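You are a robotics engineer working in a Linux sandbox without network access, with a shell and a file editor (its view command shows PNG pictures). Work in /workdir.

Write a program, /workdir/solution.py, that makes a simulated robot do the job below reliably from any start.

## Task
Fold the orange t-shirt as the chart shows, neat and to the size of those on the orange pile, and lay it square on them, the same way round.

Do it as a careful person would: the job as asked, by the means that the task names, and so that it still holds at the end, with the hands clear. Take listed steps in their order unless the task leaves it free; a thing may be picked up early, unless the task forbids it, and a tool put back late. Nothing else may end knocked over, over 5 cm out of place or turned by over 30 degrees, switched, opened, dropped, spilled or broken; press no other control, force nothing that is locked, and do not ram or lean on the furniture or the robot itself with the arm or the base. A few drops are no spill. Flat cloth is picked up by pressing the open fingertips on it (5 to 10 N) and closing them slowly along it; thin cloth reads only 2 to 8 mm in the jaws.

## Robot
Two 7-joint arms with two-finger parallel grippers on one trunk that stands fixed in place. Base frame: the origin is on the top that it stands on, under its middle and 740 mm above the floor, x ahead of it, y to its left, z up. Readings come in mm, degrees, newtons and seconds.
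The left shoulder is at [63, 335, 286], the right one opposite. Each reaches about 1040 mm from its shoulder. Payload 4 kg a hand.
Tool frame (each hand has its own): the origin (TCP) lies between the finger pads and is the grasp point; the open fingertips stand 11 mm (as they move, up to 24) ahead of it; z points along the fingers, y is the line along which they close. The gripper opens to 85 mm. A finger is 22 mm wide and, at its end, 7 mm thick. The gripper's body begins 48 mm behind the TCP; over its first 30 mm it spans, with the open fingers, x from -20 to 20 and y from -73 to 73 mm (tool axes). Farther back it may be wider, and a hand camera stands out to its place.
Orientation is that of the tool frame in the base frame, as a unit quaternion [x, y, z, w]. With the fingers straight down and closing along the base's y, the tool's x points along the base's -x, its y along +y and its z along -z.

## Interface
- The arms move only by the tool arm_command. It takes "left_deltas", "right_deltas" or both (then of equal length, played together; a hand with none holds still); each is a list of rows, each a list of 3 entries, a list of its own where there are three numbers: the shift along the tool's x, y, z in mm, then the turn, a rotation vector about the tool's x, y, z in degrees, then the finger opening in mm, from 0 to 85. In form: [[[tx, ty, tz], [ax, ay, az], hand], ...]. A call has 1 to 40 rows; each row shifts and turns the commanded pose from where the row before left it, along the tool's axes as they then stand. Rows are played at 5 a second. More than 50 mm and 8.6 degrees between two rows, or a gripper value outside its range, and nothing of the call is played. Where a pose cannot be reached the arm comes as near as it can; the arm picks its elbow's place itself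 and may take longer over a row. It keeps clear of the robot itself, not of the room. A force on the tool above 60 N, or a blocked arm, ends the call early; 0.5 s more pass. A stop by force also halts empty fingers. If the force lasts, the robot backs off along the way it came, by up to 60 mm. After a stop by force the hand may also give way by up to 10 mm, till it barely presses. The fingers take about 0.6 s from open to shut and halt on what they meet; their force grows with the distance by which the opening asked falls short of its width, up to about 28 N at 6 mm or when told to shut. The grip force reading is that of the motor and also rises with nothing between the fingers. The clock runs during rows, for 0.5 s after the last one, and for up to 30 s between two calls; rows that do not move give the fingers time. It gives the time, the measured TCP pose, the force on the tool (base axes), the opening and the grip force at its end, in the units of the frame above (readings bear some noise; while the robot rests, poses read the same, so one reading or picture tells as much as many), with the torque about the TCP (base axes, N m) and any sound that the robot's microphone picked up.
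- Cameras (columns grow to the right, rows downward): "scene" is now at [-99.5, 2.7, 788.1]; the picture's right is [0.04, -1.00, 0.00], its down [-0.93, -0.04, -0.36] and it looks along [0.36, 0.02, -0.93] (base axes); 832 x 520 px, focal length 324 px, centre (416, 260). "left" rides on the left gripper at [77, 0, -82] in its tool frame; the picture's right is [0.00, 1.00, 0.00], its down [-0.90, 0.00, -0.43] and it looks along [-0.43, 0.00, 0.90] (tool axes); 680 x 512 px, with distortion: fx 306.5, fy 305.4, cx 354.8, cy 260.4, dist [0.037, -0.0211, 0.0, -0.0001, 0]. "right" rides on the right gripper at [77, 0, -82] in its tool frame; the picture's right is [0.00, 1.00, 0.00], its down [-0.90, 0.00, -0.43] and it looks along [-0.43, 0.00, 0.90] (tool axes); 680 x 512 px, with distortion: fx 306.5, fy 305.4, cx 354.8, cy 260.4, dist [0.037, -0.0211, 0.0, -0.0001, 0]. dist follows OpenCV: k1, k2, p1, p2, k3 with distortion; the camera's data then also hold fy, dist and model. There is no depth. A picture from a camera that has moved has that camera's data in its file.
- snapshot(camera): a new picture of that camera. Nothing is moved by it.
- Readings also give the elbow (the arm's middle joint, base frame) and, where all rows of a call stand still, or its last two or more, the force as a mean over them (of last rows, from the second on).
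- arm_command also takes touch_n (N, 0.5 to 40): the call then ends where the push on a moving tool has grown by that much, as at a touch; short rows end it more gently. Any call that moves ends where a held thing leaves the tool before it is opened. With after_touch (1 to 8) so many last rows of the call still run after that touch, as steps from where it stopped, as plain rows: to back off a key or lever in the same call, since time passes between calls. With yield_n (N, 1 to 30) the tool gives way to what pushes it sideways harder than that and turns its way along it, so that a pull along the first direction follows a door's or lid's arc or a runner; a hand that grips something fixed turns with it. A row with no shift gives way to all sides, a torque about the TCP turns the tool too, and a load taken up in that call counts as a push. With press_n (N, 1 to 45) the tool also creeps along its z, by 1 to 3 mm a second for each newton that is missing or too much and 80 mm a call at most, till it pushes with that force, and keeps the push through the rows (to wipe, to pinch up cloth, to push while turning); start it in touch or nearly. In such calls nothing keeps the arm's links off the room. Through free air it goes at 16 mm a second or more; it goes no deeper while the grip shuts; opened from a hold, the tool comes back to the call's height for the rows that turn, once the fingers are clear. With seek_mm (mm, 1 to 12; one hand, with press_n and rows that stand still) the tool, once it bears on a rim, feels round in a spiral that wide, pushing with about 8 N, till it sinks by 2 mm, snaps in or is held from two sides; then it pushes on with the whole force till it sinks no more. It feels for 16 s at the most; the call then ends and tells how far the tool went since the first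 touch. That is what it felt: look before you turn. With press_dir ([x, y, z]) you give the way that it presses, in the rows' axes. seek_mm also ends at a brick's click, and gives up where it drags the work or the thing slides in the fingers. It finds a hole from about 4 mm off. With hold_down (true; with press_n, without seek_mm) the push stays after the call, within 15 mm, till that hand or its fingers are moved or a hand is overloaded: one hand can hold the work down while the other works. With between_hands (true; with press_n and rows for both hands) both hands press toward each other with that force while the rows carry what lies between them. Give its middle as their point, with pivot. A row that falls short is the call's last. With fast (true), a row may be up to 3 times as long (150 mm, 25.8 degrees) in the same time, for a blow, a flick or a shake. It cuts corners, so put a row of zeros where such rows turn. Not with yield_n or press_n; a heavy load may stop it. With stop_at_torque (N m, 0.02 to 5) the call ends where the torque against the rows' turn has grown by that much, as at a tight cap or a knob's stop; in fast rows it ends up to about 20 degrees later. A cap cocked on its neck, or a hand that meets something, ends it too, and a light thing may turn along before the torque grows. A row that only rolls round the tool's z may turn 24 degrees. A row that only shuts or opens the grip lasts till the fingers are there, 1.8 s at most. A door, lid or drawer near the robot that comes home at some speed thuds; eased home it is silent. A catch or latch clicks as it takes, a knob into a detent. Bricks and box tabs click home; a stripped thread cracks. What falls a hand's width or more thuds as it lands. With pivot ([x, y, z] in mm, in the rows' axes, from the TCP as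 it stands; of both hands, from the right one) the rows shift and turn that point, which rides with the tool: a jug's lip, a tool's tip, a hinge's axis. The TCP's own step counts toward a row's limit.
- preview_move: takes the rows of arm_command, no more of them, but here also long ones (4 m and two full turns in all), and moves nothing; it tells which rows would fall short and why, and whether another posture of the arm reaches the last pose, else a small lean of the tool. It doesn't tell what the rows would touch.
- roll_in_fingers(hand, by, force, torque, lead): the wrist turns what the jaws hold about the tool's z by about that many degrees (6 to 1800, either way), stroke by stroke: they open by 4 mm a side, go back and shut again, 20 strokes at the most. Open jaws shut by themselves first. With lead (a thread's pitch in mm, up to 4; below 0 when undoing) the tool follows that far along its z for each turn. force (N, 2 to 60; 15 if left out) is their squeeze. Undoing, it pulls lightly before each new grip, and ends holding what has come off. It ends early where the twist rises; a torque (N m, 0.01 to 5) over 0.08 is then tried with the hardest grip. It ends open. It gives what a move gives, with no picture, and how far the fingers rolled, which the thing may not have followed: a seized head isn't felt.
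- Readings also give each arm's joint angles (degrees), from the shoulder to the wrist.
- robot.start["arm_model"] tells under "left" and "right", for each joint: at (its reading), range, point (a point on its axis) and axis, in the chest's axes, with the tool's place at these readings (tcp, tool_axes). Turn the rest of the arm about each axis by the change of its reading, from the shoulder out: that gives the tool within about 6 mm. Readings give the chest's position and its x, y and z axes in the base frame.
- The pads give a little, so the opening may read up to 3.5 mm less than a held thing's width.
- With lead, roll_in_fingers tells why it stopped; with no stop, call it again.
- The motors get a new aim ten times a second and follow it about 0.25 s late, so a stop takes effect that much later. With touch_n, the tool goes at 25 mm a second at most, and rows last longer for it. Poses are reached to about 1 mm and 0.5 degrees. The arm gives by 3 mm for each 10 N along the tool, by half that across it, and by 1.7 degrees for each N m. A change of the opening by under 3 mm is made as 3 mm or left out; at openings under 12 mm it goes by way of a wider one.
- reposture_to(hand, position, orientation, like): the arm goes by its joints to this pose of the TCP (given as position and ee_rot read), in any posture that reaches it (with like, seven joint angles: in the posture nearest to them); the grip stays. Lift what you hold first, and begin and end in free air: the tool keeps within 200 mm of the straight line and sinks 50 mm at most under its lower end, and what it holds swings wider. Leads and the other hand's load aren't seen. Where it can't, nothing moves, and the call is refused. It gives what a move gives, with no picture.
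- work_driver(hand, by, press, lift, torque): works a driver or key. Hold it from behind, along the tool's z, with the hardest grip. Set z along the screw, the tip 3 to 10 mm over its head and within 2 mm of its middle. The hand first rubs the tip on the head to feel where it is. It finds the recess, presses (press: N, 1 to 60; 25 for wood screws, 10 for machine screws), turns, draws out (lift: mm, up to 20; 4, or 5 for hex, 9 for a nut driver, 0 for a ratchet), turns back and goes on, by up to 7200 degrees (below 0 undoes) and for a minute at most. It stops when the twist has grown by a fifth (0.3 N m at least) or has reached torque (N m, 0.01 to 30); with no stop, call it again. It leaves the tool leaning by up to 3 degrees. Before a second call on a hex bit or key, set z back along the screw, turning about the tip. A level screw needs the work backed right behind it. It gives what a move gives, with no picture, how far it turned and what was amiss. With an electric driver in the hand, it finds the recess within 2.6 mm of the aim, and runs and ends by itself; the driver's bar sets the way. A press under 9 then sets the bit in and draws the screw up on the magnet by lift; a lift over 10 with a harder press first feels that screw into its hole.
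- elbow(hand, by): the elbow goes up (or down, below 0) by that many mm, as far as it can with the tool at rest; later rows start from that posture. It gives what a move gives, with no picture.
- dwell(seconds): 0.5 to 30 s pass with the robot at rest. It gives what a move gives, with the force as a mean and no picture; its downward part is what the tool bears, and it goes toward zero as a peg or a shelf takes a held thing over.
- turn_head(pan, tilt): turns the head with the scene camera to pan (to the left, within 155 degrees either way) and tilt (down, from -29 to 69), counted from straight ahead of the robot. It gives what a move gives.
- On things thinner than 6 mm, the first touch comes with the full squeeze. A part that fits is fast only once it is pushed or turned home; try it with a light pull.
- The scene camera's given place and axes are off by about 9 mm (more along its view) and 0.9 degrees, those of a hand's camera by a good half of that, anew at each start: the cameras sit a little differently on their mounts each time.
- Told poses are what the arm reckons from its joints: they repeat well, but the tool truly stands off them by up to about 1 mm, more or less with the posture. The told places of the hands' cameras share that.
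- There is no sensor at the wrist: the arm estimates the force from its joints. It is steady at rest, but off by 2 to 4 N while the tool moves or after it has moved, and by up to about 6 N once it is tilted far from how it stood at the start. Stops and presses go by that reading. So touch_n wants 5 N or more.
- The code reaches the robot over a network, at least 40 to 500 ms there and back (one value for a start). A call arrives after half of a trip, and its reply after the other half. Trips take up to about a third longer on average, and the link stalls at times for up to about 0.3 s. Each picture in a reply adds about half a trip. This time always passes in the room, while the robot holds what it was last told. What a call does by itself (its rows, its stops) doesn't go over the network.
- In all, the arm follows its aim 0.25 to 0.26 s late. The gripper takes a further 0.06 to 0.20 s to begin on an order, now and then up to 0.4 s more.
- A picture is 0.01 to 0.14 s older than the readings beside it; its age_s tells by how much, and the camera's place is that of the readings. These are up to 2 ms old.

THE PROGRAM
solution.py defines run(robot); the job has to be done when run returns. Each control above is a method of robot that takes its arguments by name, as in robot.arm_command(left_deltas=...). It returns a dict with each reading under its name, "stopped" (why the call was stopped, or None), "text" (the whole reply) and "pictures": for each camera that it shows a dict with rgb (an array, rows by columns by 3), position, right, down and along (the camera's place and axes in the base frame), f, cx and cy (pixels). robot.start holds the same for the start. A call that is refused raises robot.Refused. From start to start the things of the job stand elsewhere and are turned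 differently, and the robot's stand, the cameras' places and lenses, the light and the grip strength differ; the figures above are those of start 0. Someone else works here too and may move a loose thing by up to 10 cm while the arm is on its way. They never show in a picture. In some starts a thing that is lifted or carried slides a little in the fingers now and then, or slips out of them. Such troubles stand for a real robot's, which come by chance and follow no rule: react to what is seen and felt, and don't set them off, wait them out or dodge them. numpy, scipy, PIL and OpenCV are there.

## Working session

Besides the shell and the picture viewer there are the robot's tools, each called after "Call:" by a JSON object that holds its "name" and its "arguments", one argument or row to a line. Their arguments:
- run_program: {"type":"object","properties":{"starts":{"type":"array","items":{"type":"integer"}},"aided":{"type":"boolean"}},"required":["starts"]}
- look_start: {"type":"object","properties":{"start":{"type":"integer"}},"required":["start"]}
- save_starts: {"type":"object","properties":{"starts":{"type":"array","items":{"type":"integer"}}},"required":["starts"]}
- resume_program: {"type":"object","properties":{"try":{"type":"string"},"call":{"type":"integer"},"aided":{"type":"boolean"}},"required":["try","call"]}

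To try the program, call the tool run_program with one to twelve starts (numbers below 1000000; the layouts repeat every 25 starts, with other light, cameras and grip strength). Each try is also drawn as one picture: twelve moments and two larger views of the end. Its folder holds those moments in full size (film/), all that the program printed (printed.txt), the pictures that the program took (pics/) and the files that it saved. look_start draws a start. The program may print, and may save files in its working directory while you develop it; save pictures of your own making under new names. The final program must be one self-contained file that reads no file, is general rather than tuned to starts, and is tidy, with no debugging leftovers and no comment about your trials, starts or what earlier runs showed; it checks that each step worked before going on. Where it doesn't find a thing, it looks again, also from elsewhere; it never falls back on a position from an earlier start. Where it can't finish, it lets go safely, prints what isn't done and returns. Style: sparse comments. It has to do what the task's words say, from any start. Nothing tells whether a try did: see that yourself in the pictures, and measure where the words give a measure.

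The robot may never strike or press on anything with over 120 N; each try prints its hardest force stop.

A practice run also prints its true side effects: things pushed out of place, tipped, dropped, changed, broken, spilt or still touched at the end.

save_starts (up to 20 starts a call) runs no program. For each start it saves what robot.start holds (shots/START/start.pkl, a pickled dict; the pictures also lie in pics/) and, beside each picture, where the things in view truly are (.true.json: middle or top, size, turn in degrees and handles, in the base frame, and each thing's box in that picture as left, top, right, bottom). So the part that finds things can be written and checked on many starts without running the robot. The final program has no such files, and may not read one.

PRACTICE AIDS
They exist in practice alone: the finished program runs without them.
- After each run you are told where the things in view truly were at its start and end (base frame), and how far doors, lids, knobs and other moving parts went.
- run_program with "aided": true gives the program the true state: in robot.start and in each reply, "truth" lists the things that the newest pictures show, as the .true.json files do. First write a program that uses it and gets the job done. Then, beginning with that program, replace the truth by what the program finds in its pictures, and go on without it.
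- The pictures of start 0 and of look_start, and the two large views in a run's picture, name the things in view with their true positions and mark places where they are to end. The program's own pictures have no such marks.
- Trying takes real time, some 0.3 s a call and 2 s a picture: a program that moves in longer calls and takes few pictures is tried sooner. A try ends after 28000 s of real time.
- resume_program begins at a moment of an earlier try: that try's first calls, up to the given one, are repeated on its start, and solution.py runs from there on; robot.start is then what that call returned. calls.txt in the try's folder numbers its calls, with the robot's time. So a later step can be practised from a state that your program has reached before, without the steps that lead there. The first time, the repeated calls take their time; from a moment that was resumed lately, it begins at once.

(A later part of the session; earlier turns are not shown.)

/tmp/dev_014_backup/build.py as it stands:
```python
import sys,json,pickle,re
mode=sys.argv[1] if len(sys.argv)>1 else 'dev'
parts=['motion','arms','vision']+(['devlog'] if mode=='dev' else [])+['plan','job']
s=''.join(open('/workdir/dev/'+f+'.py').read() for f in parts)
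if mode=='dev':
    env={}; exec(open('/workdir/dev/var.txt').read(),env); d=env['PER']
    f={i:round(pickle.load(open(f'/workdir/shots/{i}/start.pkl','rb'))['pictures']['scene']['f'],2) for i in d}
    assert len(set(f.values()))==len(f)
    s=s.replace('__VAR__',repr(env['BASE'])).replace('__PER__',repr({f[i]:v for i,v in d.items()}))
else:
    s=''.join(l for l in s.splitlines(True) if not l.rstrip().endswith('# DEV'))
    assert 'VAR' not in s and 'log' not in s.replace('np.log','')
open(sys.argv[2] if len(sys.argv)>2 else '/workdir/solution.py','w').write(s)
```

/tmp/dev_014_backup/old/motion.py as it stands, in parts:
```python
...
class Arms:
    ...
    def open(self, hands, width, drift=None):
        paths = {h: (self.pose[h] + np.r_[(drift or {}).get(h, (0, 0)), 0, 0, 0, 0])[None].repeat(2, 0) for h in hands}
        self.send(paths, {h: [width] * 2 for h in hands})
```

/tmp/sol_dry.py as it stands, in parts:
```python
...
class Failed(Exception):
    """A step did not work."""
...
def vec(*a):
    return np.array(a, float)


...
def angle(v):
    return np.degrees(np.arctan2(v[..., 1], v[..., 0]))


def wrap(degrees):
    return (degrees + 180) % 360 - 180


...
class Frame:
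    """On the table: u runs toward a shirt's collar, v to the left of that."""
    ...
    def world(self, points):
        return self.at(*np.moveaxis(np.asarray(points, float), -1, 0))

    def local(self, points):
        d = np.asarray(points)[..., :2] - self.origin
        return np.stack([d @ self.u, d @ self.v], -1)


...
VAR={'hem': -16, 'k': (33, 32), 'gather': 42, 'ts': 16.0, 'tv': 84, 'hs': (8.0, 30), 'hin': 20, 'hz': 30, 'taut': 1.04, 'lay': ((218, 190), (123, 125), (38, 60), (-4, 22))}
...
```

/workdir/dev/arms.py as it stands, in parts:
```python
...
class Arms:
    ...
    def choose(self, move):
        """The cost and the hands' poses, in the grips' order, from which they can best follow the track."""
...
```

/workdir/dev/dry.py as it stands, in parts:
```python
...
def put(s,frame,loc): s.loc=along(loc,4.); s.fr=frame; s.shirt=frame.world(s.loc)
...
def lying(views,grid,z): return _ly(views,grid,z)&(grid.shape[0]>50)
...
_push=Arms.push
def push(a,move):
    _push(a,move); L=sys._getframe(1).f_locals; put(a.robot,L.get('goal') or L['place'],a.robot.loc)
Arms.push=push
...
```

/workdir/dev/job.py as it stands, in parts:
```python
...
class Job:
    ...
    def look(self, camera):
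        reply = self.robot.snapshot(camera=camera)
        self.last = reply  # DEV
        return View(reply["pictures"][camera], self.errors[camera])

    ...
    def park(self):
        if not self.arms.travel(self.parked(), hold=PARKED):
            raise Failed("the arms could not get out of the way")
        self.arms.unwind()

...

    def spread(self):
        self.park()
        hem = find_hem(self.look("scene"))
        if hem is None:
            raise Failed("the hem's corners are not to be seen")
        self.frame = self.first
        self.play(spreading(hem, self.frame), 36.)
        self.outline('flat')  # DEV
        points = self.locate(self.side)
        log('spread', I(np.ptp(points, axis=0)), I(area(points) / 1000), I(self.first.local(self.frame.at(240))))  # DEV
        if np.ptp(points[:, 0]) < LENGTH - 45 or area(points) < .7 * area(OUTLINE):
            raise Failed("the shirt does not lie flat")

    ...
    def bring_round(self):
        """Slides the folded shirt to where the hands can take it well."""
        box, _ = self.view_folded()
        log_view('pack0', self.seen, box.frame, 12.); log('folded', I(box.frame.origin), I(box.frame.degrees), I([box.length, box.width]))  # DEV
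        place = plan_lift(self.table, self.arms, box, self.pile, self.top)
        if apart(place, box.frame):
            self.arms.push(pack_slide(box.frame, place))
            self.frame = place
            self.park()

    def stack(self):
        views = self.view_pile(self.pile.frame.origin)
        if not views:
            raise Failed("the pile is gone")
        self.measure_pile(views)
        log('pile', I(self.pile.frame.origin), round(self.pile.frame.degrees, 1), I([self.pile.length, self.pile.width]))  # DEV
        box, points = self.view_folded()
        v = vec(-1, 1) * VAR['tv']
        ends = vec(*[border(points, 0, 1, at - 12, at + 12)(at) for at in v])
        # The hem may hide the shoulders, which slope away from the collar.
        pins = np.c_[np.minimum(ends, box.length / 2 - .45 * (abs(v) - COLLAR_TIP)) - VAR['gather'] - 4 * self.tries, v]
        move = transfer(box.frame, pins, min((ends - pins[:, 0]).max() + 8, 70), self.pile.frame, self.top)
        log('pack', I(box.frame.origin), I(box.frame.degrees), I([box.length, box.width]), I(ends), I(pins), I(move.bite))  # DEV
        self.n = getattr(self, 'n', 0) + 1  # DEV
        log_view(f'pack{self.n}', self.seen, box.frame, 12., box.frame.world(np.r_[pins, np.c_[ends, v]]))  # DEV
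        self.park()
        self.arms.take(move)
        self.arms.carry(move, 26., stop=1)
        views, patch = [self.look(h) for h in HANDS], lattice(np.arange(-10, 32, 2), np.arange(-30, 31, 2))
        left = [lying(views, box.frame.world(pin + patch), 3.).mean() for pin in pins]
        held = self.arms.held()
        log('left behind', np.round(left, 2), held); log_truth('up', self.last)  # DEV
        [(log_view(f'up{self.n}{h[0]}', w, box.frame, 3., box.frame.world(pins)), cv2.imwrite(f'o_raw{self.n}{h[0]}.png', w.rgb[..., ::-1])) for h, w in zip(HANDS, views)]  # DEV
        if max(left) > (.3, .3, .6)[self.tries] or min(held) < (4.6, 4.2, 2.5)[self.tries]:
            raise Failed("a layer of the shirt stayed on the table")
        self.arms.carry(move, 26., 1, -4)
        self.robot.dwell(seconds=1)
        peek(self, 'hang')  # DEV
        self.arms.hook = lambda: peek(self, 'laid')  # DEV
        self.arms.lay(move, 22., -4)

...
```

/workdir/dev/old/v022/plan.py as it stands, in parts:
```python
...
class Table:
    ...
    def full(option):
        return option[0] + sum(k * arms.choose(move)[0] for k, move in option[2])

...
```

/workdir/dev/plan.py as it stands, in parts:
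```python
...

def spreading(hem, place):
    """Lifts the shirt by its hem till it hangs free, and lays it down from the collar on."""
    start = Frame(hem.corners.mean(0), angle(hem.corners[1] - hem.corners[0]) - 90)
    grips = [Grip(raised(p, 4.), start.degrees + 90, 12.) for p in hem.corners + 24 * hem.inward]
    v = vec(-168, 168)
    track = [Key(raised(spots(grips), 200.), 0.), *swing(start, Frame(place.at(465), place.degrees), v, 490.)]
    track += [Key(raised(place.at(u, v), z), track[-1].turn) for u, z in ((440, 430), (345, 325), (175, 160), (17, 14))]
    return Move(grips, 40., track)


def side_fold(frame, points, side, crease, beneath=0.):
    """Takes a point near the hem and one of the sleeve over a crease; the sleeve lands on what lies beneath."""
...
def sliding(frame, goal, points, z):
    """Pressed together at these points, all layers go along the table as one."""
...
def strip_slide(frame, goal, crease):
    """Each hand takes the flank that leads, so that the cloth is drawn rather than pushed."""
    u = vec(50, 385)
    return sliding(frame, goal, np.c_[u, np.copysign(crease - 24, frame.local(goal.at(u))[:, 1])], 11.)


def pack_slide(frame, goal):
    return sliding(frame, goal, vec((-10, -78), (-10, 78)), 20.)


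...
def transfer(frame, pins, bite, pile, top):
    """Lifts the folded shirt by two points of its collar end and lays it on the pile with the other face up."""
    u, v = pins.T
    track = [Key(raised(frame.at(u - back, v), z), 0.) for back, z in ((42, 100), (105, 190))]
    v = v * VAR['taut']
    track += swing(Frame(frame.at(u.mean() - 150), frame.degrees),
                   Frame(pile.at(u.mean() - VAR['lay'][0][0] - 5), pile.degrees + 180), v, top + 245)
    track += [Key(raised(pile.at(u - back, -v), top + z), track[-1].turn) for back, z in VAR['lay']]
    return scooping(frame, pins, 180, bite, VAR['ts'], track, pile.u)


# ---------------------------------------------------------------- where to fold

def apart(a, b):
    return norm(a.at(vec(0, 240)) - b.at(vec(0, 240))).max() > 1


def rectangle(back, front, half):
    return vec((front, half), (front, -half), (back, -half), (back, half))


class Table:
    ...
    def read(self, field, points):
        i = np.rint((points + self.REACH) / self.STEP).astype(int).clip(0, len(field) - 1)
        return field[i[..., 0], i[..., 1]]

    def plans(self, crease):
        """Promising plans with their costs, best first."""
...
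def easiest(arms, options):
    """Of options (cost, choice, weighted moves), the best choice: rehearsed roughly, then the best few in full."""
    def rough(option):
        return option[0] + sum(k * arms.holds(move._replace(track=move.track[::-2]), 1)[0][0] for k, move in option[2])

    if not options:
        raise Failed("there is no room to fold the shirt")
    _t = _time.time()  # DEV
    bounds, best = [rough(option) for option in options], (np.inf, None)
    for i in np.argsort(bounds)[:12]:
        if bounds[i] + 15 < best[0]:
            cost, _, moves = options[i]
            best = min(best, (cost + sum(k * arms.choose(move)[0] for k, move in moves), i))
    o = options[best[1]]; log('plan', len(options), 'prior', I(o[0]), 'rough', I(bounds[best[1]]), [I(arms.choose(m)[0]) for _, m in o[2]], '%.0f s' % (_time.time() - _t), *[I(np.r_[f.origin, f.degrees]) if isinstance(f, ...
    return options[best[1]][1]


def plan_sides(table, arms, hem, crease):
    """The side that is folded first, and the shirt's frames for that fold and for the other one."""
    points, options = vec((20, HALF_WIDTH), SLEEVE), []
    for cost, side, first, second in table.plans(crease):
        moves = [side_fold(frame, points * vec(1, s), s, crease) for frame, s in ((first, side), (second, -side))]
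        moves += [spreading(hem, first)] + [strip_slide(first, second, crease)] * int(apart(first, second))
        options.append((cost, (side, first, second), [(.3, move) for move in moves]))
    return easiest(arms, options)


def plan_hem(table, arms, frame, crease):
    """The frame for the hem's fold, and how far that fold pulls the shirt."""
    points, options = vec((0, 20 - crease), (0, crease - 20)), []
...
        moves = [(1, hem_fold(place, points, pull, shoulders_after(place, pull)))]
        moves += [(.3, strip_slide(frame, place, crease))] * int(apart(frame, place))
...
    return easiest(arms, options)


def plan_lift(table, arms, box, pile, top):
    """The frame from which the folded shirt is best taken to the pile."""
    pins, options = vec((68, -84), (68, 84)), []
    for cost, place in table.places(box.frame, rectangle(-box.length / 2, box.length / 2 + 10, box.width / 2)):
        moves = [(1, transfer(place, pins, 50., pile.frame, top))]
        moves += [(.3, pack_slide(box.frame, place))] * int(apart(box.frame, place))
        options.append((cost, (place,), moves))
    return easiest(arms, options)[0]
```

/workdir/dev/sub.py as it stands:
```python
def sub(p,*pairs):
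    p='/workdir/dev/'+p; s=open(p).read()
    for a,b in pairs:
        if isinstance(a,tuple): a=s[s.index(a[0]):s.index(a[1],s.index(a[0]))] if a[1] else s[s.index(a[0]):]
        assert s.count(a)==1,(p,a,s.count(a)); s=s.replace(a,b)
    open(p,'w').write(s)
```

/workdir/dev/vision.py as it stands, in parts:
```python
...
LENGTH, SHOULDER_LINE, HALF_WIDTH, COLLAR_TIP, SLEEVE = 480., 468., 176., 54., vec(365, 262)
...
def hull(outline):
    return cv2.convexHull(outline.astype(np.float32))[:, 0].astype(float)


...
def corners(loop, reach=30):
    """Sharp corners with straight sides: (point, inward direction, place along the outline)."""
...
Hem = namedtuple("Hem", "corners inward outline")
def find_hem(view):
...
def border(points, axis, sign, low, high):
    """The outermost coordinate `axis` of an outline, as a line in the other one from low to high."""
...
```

View /workdir/pics/t.png

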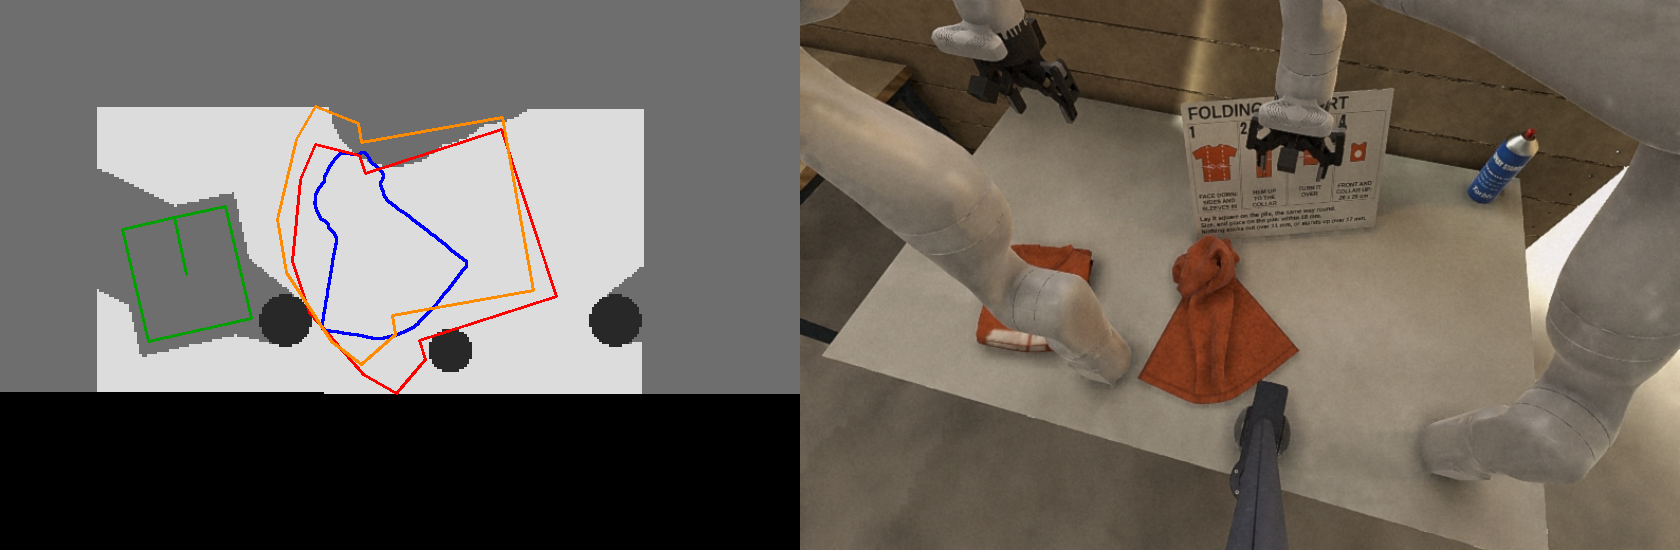

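```bash
cd /workdir && cat > /tmp/ed.py <<'P'
exec(open('/workdir/dev/sub.py').read())
sub('plan.py',
('''def spreading(hem, place):
    """Lifts the shirt by its hem till it hangs free, and lays it down from the collar on."""
    start = Frame(hem.corners.mean(0), angle(hem.corners[1] - hem.corners[0]) - 90)
''','''def hem_frame(hem):
    return Frame(hem.corners.mean(0), angle(hem.corners[1] - hem.corners[0]) - 90)


def spreading(hem, place):
    """Lifts the shirt by its hem till it hangs free, and lays it down from the collar on."""
    start = hem_frame(hem)
'''),
('''def pack_slide(''','''def heap_slide(frame, goal):
    return sliding(frame, goal, vec((5, -90), (5, 90)), 5.)


def pack_slide('''),
('''    """Lifts the folded shirt by two points of its collar end and lays it on the pile with the other face up."""''',
 '''    """Lifts the folded shirt by two points of the end ahead and lays it on the pile with the other face up."""'''),
('''def rectangle(''','''def facing(frame, end):
    """The frame with that end ahead: 1 is the collar's, -1 the fold's."""
    return Frame(frame.origin, frame.degrees + 90 * (1 - end))


def rectangle('''),
('''    """Of options (cost, choice, weighted moves), the best choice: rehearsed roughly, then the best few in full."""''',
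 '''    """Of options (cost, choice, weighted moves), the least cost and its choice: rehearsed roughly, then in full."""'''),
("    return options[best[1]][1]\n","    return best[0], options[best[1]][1]\n"),
(("def plan_sides(","def plan_hem("),'''def plan_sides(table, arms, hem, crease):
    """The side that is folded first, and the shirt's frames for that fold and for the other one."""
    points, options = vec((20, HALF_WIDTH), SLEEVE), []
    for cost, side, first, second in table.plans(crease):
        moves = [side_fold(frame, points * vec(1, s), s, crease) for frame, s in ((first, side), (second, -side))]
        moves += [strip_slide(first, second, crease)] * int(apart(first, second))
        cost += .3 * min(arms.choose(spreading(hem, first))[0], AWKWARD)
        options.append((cost, (side, first, second), [(.3, move) for move in moves]))
    return easiest(arms, options)[1]


def plan_heap(table, arms, hem, first):
    """The frame for the loose shirt's hem from which it is best spread."""
    frame, options = hem_frame(hem), []
    if arms.choose(spreading(hem, first))[0] < AWKWARD:
        return frame
    for cost, place in table.places(frame, frame.local(hull(hem.outline))):
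        inward = Frame((0, 0), place.degrees - frame.degrees).world(hem.inward)
        moves = [(1, spreading(Hem(place.world(frame.local(hem.corners)), inward, None), first))]
        moves += [(.3, heap_slide(frame, place))] * int(apart(frame, place))
        options.append((cost + 3 * abs(wrap(place.degrees - frame.degrees)), (place,), moves))
    return easiest(arms, options)[1][0]


'''),
('''        options.append((cost + .5 * pull, (place, pull), moves))
    return easiest(arms, options)
''','''        options.append((cost + .5 * pull, (place, pull), moves))
    return easiest(arms, options)[1]
'''),
(("def plan_lift(",None),'''def plan_lift(table, arms, box, pile, top):
    """The frame from which the folded shirt is best taken to the pile, and by which end."""
    places = table.places(box.frame, rectangle(-box.length / 2 - 5, box.length / 2 + 10, box.width / 2))

    def by(end):
        options = []
        for cost, place in places:
            moves = [(1, transfer(facing(place, end), vec((68, -84), (68, 84)), 50., facing(pile.frame, end), top))]
            moves += [(.3, pack_slide(box.frame, place))] * int(apart(box.frame, place))
            options.append((cost + AWKWARD * (end < 0), (place, end), moves))
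        return easiest(arms, options)

    best = by(1)
    return (best if best[0] < AWKWARD else min(best, by(-1), key=lambda found: found[0]))[1]
'''),
("# ---------------------------------------------------------------- where to fold\n","# ---------------------------------------------------------------- where to fold\n\n# From this cost on, the arms can hardly follow a move.\nAWKWARD = 2500.\n\n"))
sub('job.py',
('''    def spread(self):
        self.park()
        hem = find_hem(self.look("scene"))
        if hem is None:
            raise Failed("the hem's corners are not to be seen")
        self.frame = self.first
''','''    def loose_hem(self):
        self.park()
        hem = find_hem(self.look("scene"))
        if hem is None:
            raise Failed("the hem's corners are not to be seen")
        return hem

    def spread(self):
        hem = self.loose_hem()
        place = plan_heap(self.table, self.arms, hem, self.first)
        if apart(place, hem_frame(hem)):
            self.arms.push(heap_slide(hem_frame(hem), place))
            hem = self.loose_hem()
        self.frame = self.first
'''),
("        place = plan_lift(","        place, self.end = plan_lift("),
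('''        v = vec(-1, 1) * VAR['tv']
        ends = vec(*[border(points, 0, 1, at - 12, at + 12)(at) for at in v])
        # The hem may hide the shoulders, which slope away from the collar.
        pins = np.c_[np.minimum(ends, box.length / 2 - .45 * (abs(v) - COLLAR_TIP)) - VAR['gather'] - 4 * self.tries, v]
        move = transfer(box.frame, pins, min((ends - pins[:, 0]).max() + 8, 70), self.pile.frame, self.top)
''','''        frame, v = facing(box.frame, self.end), vec(-1, 1) * VAR['tv']
        ends = vec(*[border(self.end * points, 0, 1, at - 12, at + 12)(at) for at in v])
        # The hem may hide the shoulders, which slope away from the collar.
        shortest = np.minimum(ends, box.length / 2 - .45 * (abs(v) - COLLAR_TIP) * (self.end > 0))
        pins = np.c_[shortest - VAR['gather'] - 4 * self.tries, v]
        move = transfer(frame, pins, min((ends - pins[:, 0]).max() + 8, 70), facing(self.pile.frame, self.end), self.top)
'''),
("box.frame.world(np.r_[pins, np.c_[ends, v]]))  # DEV","frame.world(np.r_[pins, np.c_[ends, v]]))  # DEV"),
("lying(views, box.frame.world(pin + patch), 3.)","lying(views, frame.world(pin + patch), 3.)"),
("box.frame, 3., box.frame.world(pins))","box.frame, 3., frame.world(pins))"))
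sub('dry.py',("    _push(a,move); L=sys._getframe(1).f_locals; put(a.robot,L.get('goal') or L['place'],a.robot.loc)",
"    _push(a,move); L=sys._getframe(1).f_locals; put(a.robot,L.get('goal') or L['place'],hem_frame(L['hem']).local(a.robot.shirt) if 'hem' in L else a.robot.loc)"))
P
python3 /tmp/ed.py && python3 dev/build.py && (OMP_NUM_THREADS=1 python3 /tmp/dry2.py 0 13 | cut -c1-150 > /tmp/b.txt & OMP_NUM_THREADS=1 python3 dev/dry.py 5 | grep -v "^t=\|^##" | cut -c1-200; wait; cat /tmp/b.txt)
```

```text
===== 5 391.1 s sim 256
VAR {'hem': -16, 'k': (33, 32), 'gather': 42, 'ts': 16.0, 'tv': 84, 'hs': (8.0, 30), 'hin': 20, 'hz': 30, 'taut': 1.04, 'lay': ((218, 190), (123, 125), (38, 60), (-4, 24))}
STEP survey() at 0.0
   hem views left 3
   hem views right 3
   misfit 0.1
survey hand left [0.2, -0.0, 0.5, 0.0, -0.0, 0.0] [0.2, -0.1, 0.5, -0.0, -0.0, 0.0] scene [0.4, -0.2, -2.8, 0.0, 0.0, -0.0] top 41.0 pile [152,526] 13.0 [231,207] [-43,0] edge -86 -0.1 clutter [[583,-
   hem err [[-1,3],[1,-3]]
   pile err [0,0] -0.0
plan 10 prior 1141 rough 1178 ['61', '147', '5'] 3 s 1 [195,189,276] [205,209,276] stay BEST
STEP spread() at 40.4
plan 71 prior 192 rough 295 ['70567', '485'] 96 s [180,-199,64]  BEST
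take 485 {'right': '[140,36,9,144,-19,14]', 'left': '[66,200,10,144,-23,16]'}
take 79790 {'right': '[308,-254,4,244,0,0]', 'left': '[57,-137,4,244,0,0]'}
   plan strain 68 row 36/59 R bend at [417,-247,490,99,15,-25,90,-297,489,97,-9,-8]
   detour 4
spread [482,521] 179 [240,0]
STEP fold_side(1,) at 88.99999999999999
side 1 [196,189] -84 [[20,175],[363,262]]
take 65 {'left': '[367,177,6,276,1,-8]', 'right': '[485,-136,6,96,-1,12]'}
   detour 4
crease [104,104,105,106]
STEP slide([1],) at 105.59999999999998
take 4 {'left': '[281,143,12,276,0,-4]', 'right': '[316,-186,11,96,0,0]'}
slid [[0,2],[480,2]]
STEP fold_side(-1,) at 115.19999999999997
side -1 [204,209] -84 [[20,-176],[364,-260]]
take 147 {'left': '[38,181,8,96,-2,20]', 'right': '[-9,-191,8,266,-1,-20]'}
crease [103,104,104,104]
STEP g() at 134.39999999999995
plan 142 prior 87 rough 206 ['752', '14'] 52 s [170,147,-64] 120.0  BEST
take 14 {'left': '[131,161,13,96,-1,12]', 'right': '[325,-166,11,96,0,0]'}
slid [[0,0],[480,0]]
strip ['-104', '-105', '-105', '-105', '105', '105', '104', '104'] neck [480,0]
take 750 {'left': '[108,103,11,16,29,0]', 'right': '[251,174,6,386,4,-7]'}
   detour 5
shoulders 120.0 [0,0] 0
STEP bring_round() at 176.79999999999993
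folded [277,-71] -64 [234,204]
plan 71 prior 34 rough 4831 ['51656', '207'] 75 s [276,-75,26] 1  BEST
plan 71 prior 2533 rough 3052 ['1159', '93'] 65 s [240,-112,-134] -1  BEST
take 93 {'right': '[213,-97,23,356,16,-1]', 'left': '[349,-19,22,56,7,10]'}
   detour 4
STEP stack() at 201.99999999999994
pile [152,526] 13.0 [231,207]
pack [241,-114] -134 [234,204] [117,117] [[75,-84],[75,84]] 50
take 1364 {'right': '[366,-93,18,126,-37,23]', 'left': '[257,9,14,136,0,-23]'}
   detour 4
   plan strain 23 row 15/15 L ball/cap (7, 9) at [256,9,64,136,3,-22,366,-94,68,126,-36,24]
   plan strain 13 row 1/2 L ball/cap (7, 9) at [256,9,39,136,3,-22,366,-93,43,126,-36,24]
left behind [0. 0.] [5.5, 5.5]
   back out right
STEP inspect() at 246.3999999999999
end ('[5,6]', 0.0, '[215,193]', '[6,4]')

===== 0 72.7 s sim 154
plan 10 prior 659 rough 696 ['274', '67', '162'] 5 s 1 [245,-159,96] [182,-196,100] stay BEST
plan 142 prior 116 rough 193 ['122', '20'] 28 s [222,-180,90] 120.0  BEST
===== 13 69.6 s sim 149
plan 10 prior 292 rough 338 ['148', '89', '120'] 6 s -1 [205,209,276] [125,219,276]  BEST
plan 142 prior 88 rough 117 ['58', '13'] 33 s [284,179,-94] 120.0  BESTTraceback (most recent call last):
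  File "/tmp/dry2.py", line 52, in <module>
    try: run(m)
         ~~~^^^
  File "<string>", line 1551, in run
  File "<string>", line 1541, in work
  File "<string>", line 1526, in attempt
  File "/tmp/dry2.py", line 30, in g
    def g(self,*a,**k): r=f(self,*a,**k); after(self,self.robot,*a); return r
                          ~^^^^^^^^^^^^^
  File "<string>", line 1446, in fold_hem
TypeError: find_shoulders() missing 1 required positional argument: 'v'
Traceback (most recent call last):
  File "/tmp/dry2.py", line 52, in <module>
    try: run(m)
         ~~~^^^
  File "<string>", line 1551, in run
  File "<string>", line 1541, in work
  File "<string>", line 1526, in attempt
  File "/tmp/dry2.py", line 30, in g
    def g(self,*a,**k): r=f(self,*a,**k); after(self,self.robot,*a); return r
                          ~^^^^^^^^^^^^^
  File "<string>", line 1446, in fold_hem
TypeError: find_shoulders() missing 1 required positional argument: 'v'
```

```bash
cd /workdir; ls dev; wc -l dev/*.py solution.py; cat dev/var.txt; cat dev/dry2.sh
```

```text
arms.py
build.py
crease.py
devlog.py
dry.py
dry2.sh
e2.py
e3.py
e4.py
exp.py
fin.py
fitcol.py
fk.py
foot.py
grid.py
grips.py
hang.py
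job.py
layouts.json
loc.py
mkexp.sh
mock.py
mont.py
motion.py
old
orth.py
plan.py
probe.py
refus.py
sides.py
sub.py
sweep.py
tp.py
tplan.py
util.py
var.txt
vision.py
   410 dev/arms.py
    13 dev/build.py
    18 dev/crease.py
    86 dev/devlog.py
    56 dev/dry.py
    50 dev/e2.py
    20 dev/e3.py
    20 dev/e4.py
    53 dev/exp.py
    13 dev/fin.py
    19 dev/fitcol.py
    23 dev/fk.py
    37 dev/foot.py
    18 dev/grid.py
    15 dev/grips.py
    13 dev/hang.py
   351 dev/job.py
    14 dev/loc.py
    33 dev/mock.py
    11 dev/mont.py
   167 dev/motion.py
    14 dev/orth.py
   280 dev/plan.py
    33 dev/probe.py
    13 dev/refus.py
    19 dev/sides.py
     6 dev/sub.py
    18 dev/sweep.py
    15 dev/tp.py
    28 dev/tplan.py
    21 dev/util.py
   263 dev/vision.py
  1557 solution.py
  3707 total
BASE=dict(hem=-16,k=(33,32),gather=42,ts=16.,tv=84,hs=(8.,30),hin=20,hz=30,taut=1.04,lay=((218,190),(123,125),(38,60),(-4,24)))
PER={}#!/bin/bash
cd /workdir; A=(); B=(); k=0; for s in "$@"; do if ((k++%2)); then B+=($s); else A+=($s); fi; done
sed 's#/tmp/dry#/tmp/dry2#g' dev/dry.py > /tmp/dry2.py
OMP_NUM_THREADS=1 OPENBLAS_NUM_THREADS=1 python3 dev/dry.py "${A[@]}" > /tmp/a.txt 2>&1 &
OMP_NUM_THREADS=1 OPENBLAS_NUM_THREADS=1 python3 /tmp/dry2.py "${B[@]}" > /tmp/b.txt 2>&1; wait; cat /tmp/a.txt /tmp/b.txt | grep -v -E 'strain ([7-9]|1[01]) ' | cut -c1-150
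```

```bash
cd /workdir; cat dev/plan.py
```

```text
# ---------------------------------------------------------------- the moves

POSTS, POST_RADII = vec((60, 330), (60, -330), (0, 0)), vec(52, 52, 44)
# The fingers' opening at an edge, and how far inside that edge the cloth is then held.
BITE, GATHER = 36., 25.


def edge_grips(frame, points, inward, z):
    """One finger comes down beyond the cloth's edge and one on it."""
    closing = frame.degrees + inward
    return [Grip(raised(p + (GATHER - BITE / 2) * way(closing), z), closing, 10.) for p in frame.world(points)]


def scooping(frame, pins, inward, bite, lean, track, onward):
    z = 2 + (bite / 2 + 7) * np.sin(np.radians(lean))
    return Move([Grip(raised(p, z), frame.degrees + inward, 10.) for p in frame.world(pins)], bite, track, onward, lean)


def spots(grips):
    return np.array([grip.point[:2] for grip in grips])


def swing(start, goal, v, z):
    """Keys that take cloth, hanging from the points v of a frame, round the trunk to another frame."""
    turn, keys = wrap(goal.degrees - start.degrees), []
    for share in np.linspace(0, 1, 5):
        x, y = start.origin + share * (goal.origin - start.origin)
        room = (abs(v).max() + 145) ** 2 - (y - POSTS[:, 1]) ** 2
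        if share < 1:
            x = max([x, *(POSTS[room > 0, 0] + np.sqrt(room[room > 0]))])
        keys.append(Key(raised(Frame((x, y), start.degrees + share * turn).at(0., v), z), share * turn))
    return keys


def hem_frame(hem):
    return Frame(hem.corners.mean(0), angle(hem.corners[1] - hem.corners[0]) - 90)


def spreading(hem, place):
    """Lifts the shirt by its hem till it hangs free, and lays it down from the collar on."""
    start = hem_frame(hem)
    grips = [Grip(raised(p, 4.), start.degrees + 90, 12.) for p in hem.corners + 24 * hem.inward]
    v = vec(-168, 168)
    track = [Key(raised(spots(grips), 200.), 0.), *swing(start, Frame(place.at(465), place.degrees), v, 490.)]
    track += [Key(raised(place.at(u, v), z), track[-1].turn) for u, z in ((440, 430), (345, 325), (175, 160), (17, 14))]
    return Move(grips, 40., track)


def side_fold(frame, points, side, crease, beneath=0.):
    """Takes a point near the hem and one of the sleeve over a crease; the sleeve lands on what lies beneath."""
    grips = edge_grips(frame, points, -90 * side, 4.)
    across = frame.at(points[:, 0], side * (2 * crease + vec(*VAR['k'])) - points[:, 1]) - spots(grips)
    arc = ((.125, .275, 0), (.5, .425, 0), (.85, .25, 13), (1, 0, vec(20, 20 + beneath)))
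    track = [Key(raised(spots(grips) + k * across, rise * norm(across) + z), 0.) for k, rise, z in arc]
    return Move(grips, BITE, track, -side * frame.v)


def sliding(frame, goal, points, z):
    """Pressed together at these points, all layers go along the table as one."""
    start, turn = frame.world(points), wrap(goal.degrees - frame.degrees)
    shift, track = (goal.world(points) - start).mean(0), []
    for share in np.linspace(0, 1, int(abs(turn) / 25) + 2)[1:]:
        between = Frame(start.mean(0) + share * shift, frame.degrees + share * turn)
        track.append(Key(raised(between.world(points - points.mean(0)), z), share * turn))
    return Move([Grip(raised(p, z), frame.degrees + 90, 60.) for p in start], 20., track)


def strip_slide(frame, goal, crease):
    """Each hand takes the flank that leads, so that the cloth is drawn rather than pushed."""
    u = vec(50, 385)
    return sliding(frame, goal, np.c_[u, np.copysign(crease - 24, frame.local(goal.at(u))[:, 1])], 11.)


def heap_slide(frame, goal):
    return sliding(frame, goal, vec((5, -90), (5, 90)), 5.)


def pack_slide(frame, goal):
    return sliding(frame, goal, vec((-10, -78), (-10, 78)), 20.)


def shoulders_after(frame, pull):
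    return Frame(frame.at(SHOULDER_LINE - pull), frame.degrees)


def hem_fold(frame, points, pull, shoulders):
    """Raises the hem so high that the shirt slides back by pull, and lays it just short of the shoulders."""
    lean, gather = VAR['hs']
    v, top = points[:, 1], 220 - gather + 1.05 * (pull - 75)
    track = [Key(raised(frame.at(u, v), z), 0.) for u, z in ((gather - 15, 30), (0, top / 2), (20, top))]
    track += [Key(raised(shoulders.at(u + VAR['hem'] - gather, v - v.mean()), z), wrap(shoulders.degrees - frame.degrees))
              for u, z in ((-180, 200), (-87, 158), (-20, 80), (0, VAR['hz']))]
    return scooping(frame, points + vec(gather, 0), 0, gather + 8., lean, track, shoulders.u)


def transfer(frame, pins, bite, pile, top):
    """Lifts the folded shirt by two points of the end ahead and lays it on the pile with the other face up."""
    u, v = pins.T
    track = [Key(raised(frame.at(u - back, v), z), 0.) for back, z in ((42, 100), (105, 190))]
    v = v * VAR['taut']
    track += swing(Frame(frame.at(u.mean() - 150), frame.degrees),
                   Frame(pile.at(u.mean() - VAR['lay'][0][0] - 5), pile.degrees + 180), v, top + 245)
    track += [Key(raised(pile.at(u - back, -v), top + z), track[-1].turn) for back, z in VAR['lay']]
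    return scooping(frame, pins, 180, bite, VAR['ts'], track, pile.u)


# ---------------------------------------------------------------- where to fold

# From this cost on, the arms can hardly follow a move.
AWKWARD = 2500.


def apart(a, b):
    return norm(a.at(vec(0, 240)) - b.at(vec(0, 240))).max() > 1


def facing(frame, end):
    """The frame with that end ahead: 1 is the collar's, -1 the fold's."""
    return Frame(frame.origin, frame.degrees + 90 * (1 - end))


def rectangle(back, front, half):
    return vec((front, half), (front, -half), (back, -half), (back, half))


class Table:
    """Maps of the distance from the front edge, the trunk, what the trunk hides, and all that is taken."""
    STEP, REACH = 5., 1300.

    def __init__(self, edge, on_table, pile, clutter, eye):
        self.grid = lattice(*[np.arange(-self.REACH, self.REACH + 1, self.STEP)] * 2)
        local, known = edge.local(self.grid), edge.local(on_table)
        self.inside = local[..., 0]
        self.trunk = (norm(self.grid[..., None, :] - POSTS) - POST_RADII).min(-1)
        shadows = []
        for post in POSTS[:2]:
            u, v = np.moveaxis(Frame(post, angle(post - eye[:2])).local(self.grid), -1, 0)
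            shadows.append(np.hypot(u.clip(None, 0), v) - (52 + .23 * u).clip(52, 110))
        self.seen = np.min([*shadows, np.hypot((self.grid[..., 0] - 70).clip(0), self.grid[..., 1]) - 38], axis=0)
        self.free = np.min([
            self.trunk, *shadows, known[:, 0].max() + 90 - local[..., 0],
            known[:, 1].max() + 55 - local[..., 1], local[..., 1] - known[:, 1].min() + 55,
            (abs(pile.frame.local(self.grid)) - vec(pile.length, pile.width) / 2).max(-1) - 24,
            *(norm(self.grid - point) - 130 for point in clutter)], axis=0)

    def read(self, field, points):
        i = np.rint((points + self.REACH) / self.STEP).astype(int).clip(0, len(field) - 1)
        return field[i[..., 0], i[..., 1]]

    def plans(self, crease):
        """Promising plans with their costs, best first."""
        centres = self.grid[::2, ::2][((self.free > 85) & (self.inside > 90) & (self.trunk < 450))[::2, ::2]]
        frames = [Frame(-LENGTH / 2 * way(degrees), degrees) for degrees in np.arange(0, 360, 4)]

        def lack(field, wanted, points):
            return np.array([((wanted - self.read(field, centres[:, None] + f.world(points))).clip(0) ** 2).sum(-1)
                             for f in frames])

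        def cramped(points):
            hidden = lack(self.seen, 15, np.r_[points, vec((LENGTH, 55), (LENGTH - 15, 0), (LENGTH, -55))])
            return .3 * lack(self.trunk, 65, points) + .003 * lack(self.trunk, 170, points) + .3 * hidden

        def overlap(outline):
            depth = depth_in(outline, lattice(*[np.arange(-400, 601, 10)] * 2))
            posts = np.array([f.local(POSTS - centres[:, None]) for f in frames])
            depth = ndimage.map_coordinates(depth, np.moveaxis(posts / 10 + 40, -1, 0), order=1, cval=-99)
            return 3 * ((POST_RADII + depth).clip(0) ** 2).sum(-1) + .5 * lack(self.free, 2, along(outline, 55.))

        flat, found = overlap(OUTLINE), []
        for side in (1, -1):
            near, far = (vec((20, HALF_WIDTH), SLEEVE) * vec(1, s) for s in (side, -side))
            fold = vec((50, crease), (385, crease), (0, 80)) * vec(1, side)
            first = flat + lack(self.inside, 20, near) + lack(self.inside, 110, vec((0, 0), (LENGTH, 0)))
            first += .02 * lack(self.inside, HALF_WIDTH, vec((0, 0), (LENGTH, 0))) + cramped(near)
            second = overlap(np.c_[OUTLINE[:, 0], side * np.minimum(side * OUTLINE[:, 1], crease)])
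            second += lack(self.inside, 12, np.r_[fold, far + vec((-10, 0), (-15, 37 * side))])
            second += .1 * lack(self.inside, 14, far) + cramped(np.r_[far, fold])
            held = np.array([centres[:, None] + f.world(fold[:2]) for f in frames])
            for i in np.argsort(second.min(1))[:50]:
                j = (second[i] + .2 * first[i].clip(0, 500)).argmin()
                far = (norm(held - held[i, j]) ** 2).sum(-1)
                total = first + .002 * far + 30 * (far > 0) + .03 * norm(np.diff(held - held[i, j], axis=-2))[..., 0] ** 2
                k, m = np.unravel_index(total.argmin(), total.shape)
                pair = [Frame(frames[a].origin + centres[b], frames[a].degrees) for a, b in ((k, m), (i, j))]
                found.append((second[i, j] + total[k, m], side, *pair))
        distinct = []
        for plan in sorted(found, key=lambda plan: plan[0]):
            if all(plan[1] != other[1] or abs(wrap(plan[3].degrees - other[3].degrees)) > 7 for other in distinct):
                distinct.append(plan)
        return distinct[:10]

    def places(self, frame, outline):
        """Different frames, with their costs, to which a shirt of that outline can be slid."""
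        middle, rim = outline.mean(0), along(outline - outline.mean(0), 45.)
        cloth, shifts = np.r_[rim, rim * vec(1, .3)], lattice(*[np.arange(-280, 281, 20)] * 2).reshape(-1, 2)

        def lack(turn, share, wishes):
            points = share * shifts[:, None] + Frame(frame.world(middle), frame.degrees + share * turn).world(cloth)
            return sum(k * ((least - self.read(field, points)).clip(0) ** 2).sum(-1) for k, field, least in wishes)

        at_end = (1, self.inside, 22), (.07, self.seen, 15), (.015, self.trunk, 60), (.7, self.free, 5)
        on_way = (.3, self.inside, -20), (.3, self.free, -15), (1, self.trunk, 0)
        found = [(.4 * lack(0, 0, at_end[:3])[0], frame)]
        for turn in range(-120, 121, 10):
            cost = 20 + .05 * norm(shifts) + .15 * abs(turn) + lack(turn, 1, at_end)
            cost += sum(lack(turn, share, on_way) for share in (.25, .5, .75))
            for _ in range(5):
                i, turned = cost.argmin(), Frame((0, 0), frame.degrees + turn)
                found.append((cost[i], Frame(frame.world(middle) + shifts[i] - turned.world(middle), turned.degrees)))
                cost[norm(shifts - shifts[i]) < 55] = np.inf
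        return found[:1] + sorted(found[1:], key=lambda place: place[0])[:70]


def easiest(arms, options):
    """Of options (cost, choice, weighted moves), the least cost and its choice: rehearsed roughly, then in full."""
    def rough(option):
        return option[0] + sum(k * arms.holds(move._replace(track=move.track[::-2]), 1)[0][0] for k, move in option[2])

    if not options:
        raise Failed("there is no room to fold the shirt")
    _t = _time.time()  # DEV
    bounds, best = [rough(option) for option in options], (np.inf, None)
    for i in np.argsort(bounds)[:12]:
        if bounds[i] + 15 < best[0]:
            cost, _, moves = options[i]
            best = min(best, (cost + sum(k * arms.choose(move)[0] for k, move in moves), i))
    o = options[best[1]]; log('plan', len(options), 'prior', I(o[0]), 'rough', I(bounds[best[1]]), [I(arms.choose(m)[0]) for _, m in o[2]], '%.0f s' % (_time.time() - _t), *[I(np.r_[f.origin, f.degrees]) if isinstance(f, Frame) else f for f in o[1]], 'stay' if best[1] == 0 else '', 'BEST')  # DEV
    return best[0], options[best[1]][1]


def plan_sides(table, arms, hem, crease):
    """The side that is folded first, and the shirt's frames for that fold and for the other one."""
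    points, options = vec((20, HALF_WIDTH), SLEEVE), []
    for cost, side, first, second in table.plans(crease):
        moves = [side_fold(frame, points * vec(1, s), s, crease) for frame, s in ((first, side), (second, -side))]
        moves += [strip_slide(first, second, crease)] * int(apart(first, second))
        cost += .3 * min(arms.choose(spreading(hem, first))[0], AWKWARD)
        options.append((cost, (side, first, second), [(.3, move) for move in moves]))
    return easiest(arms, options)[1]


def plan_heap(table, arms, hem, first):
    """The frame for the loose shirt's hem from which it is best spread."""
    frame, options = hem_frame(hem), []
    if arms.choose(spreading(hem, first))[0] < AWKWARD:
        return frame
    for cost, place in table.places(frame, frame.local(hull(hem.outline))):
        inward = Frame((0, 0), place.degrees - frame.degrees).world(hem.inward)
        moves = [(1, spreading(Hem(place.world(frame.local(hem.corners)), inward, None), first))]
        moves += [(.3, heap_slide(frame, place))] * int(apart(frame, place))
        options.append((cost + 3 * abs(wrap(place.degrees - frame.degrees)), (place,), moves))
    return easiest(arms, options)[1][0]


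def plan_hem(table, arms, frame, crease):
    """The frame for the hem's fold, and how far that fold pulls the shirt."""
    points, options = vec((0, 20 - crease), (0, crease - 20)), []
    for (cost, place), pull in product(table.places(frame, rectangle(-15, SHOULDER_LINE, crease)), (75., 120.)):
        moves = [(1, hem_fold(place, points, pull, shoulders_after(place, pull)))]
        moves += [(.3, strip_slide(frame, place, crease))] * int(apart(frame, place))
        options.append((cost + .5 * pull, (place, pull), moves))
    return easiest(arms, options)[1]


def plan_lift(table, arms, box, pile, top):
    """The frame from which the folded shirt is best taken to the pile, and by which end."""
    places = table.places(box.frame, rectangle(-box.length / 2 - 5, box.length / 2 + 10, box.width / 2))

    def by(end):
        options = []
        for cost, place in places:
            moves = [(1, transfer(facing(place, end), vec((68, -84), (68, 84)), 50., facing(pile.frame, end), top))]
            moves += [(.3, pack_slide(box.frame, place))] * int(apart(box.frame, place))
            options.append((cost + AWKWARD * (end < 0), (place, end), moves))
        return easiest(arms, options)

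    best = by(1)
    return (best if best[0] < AWKWARD else min(best, by(-1), key=lambda found: found[0]))[1]
```

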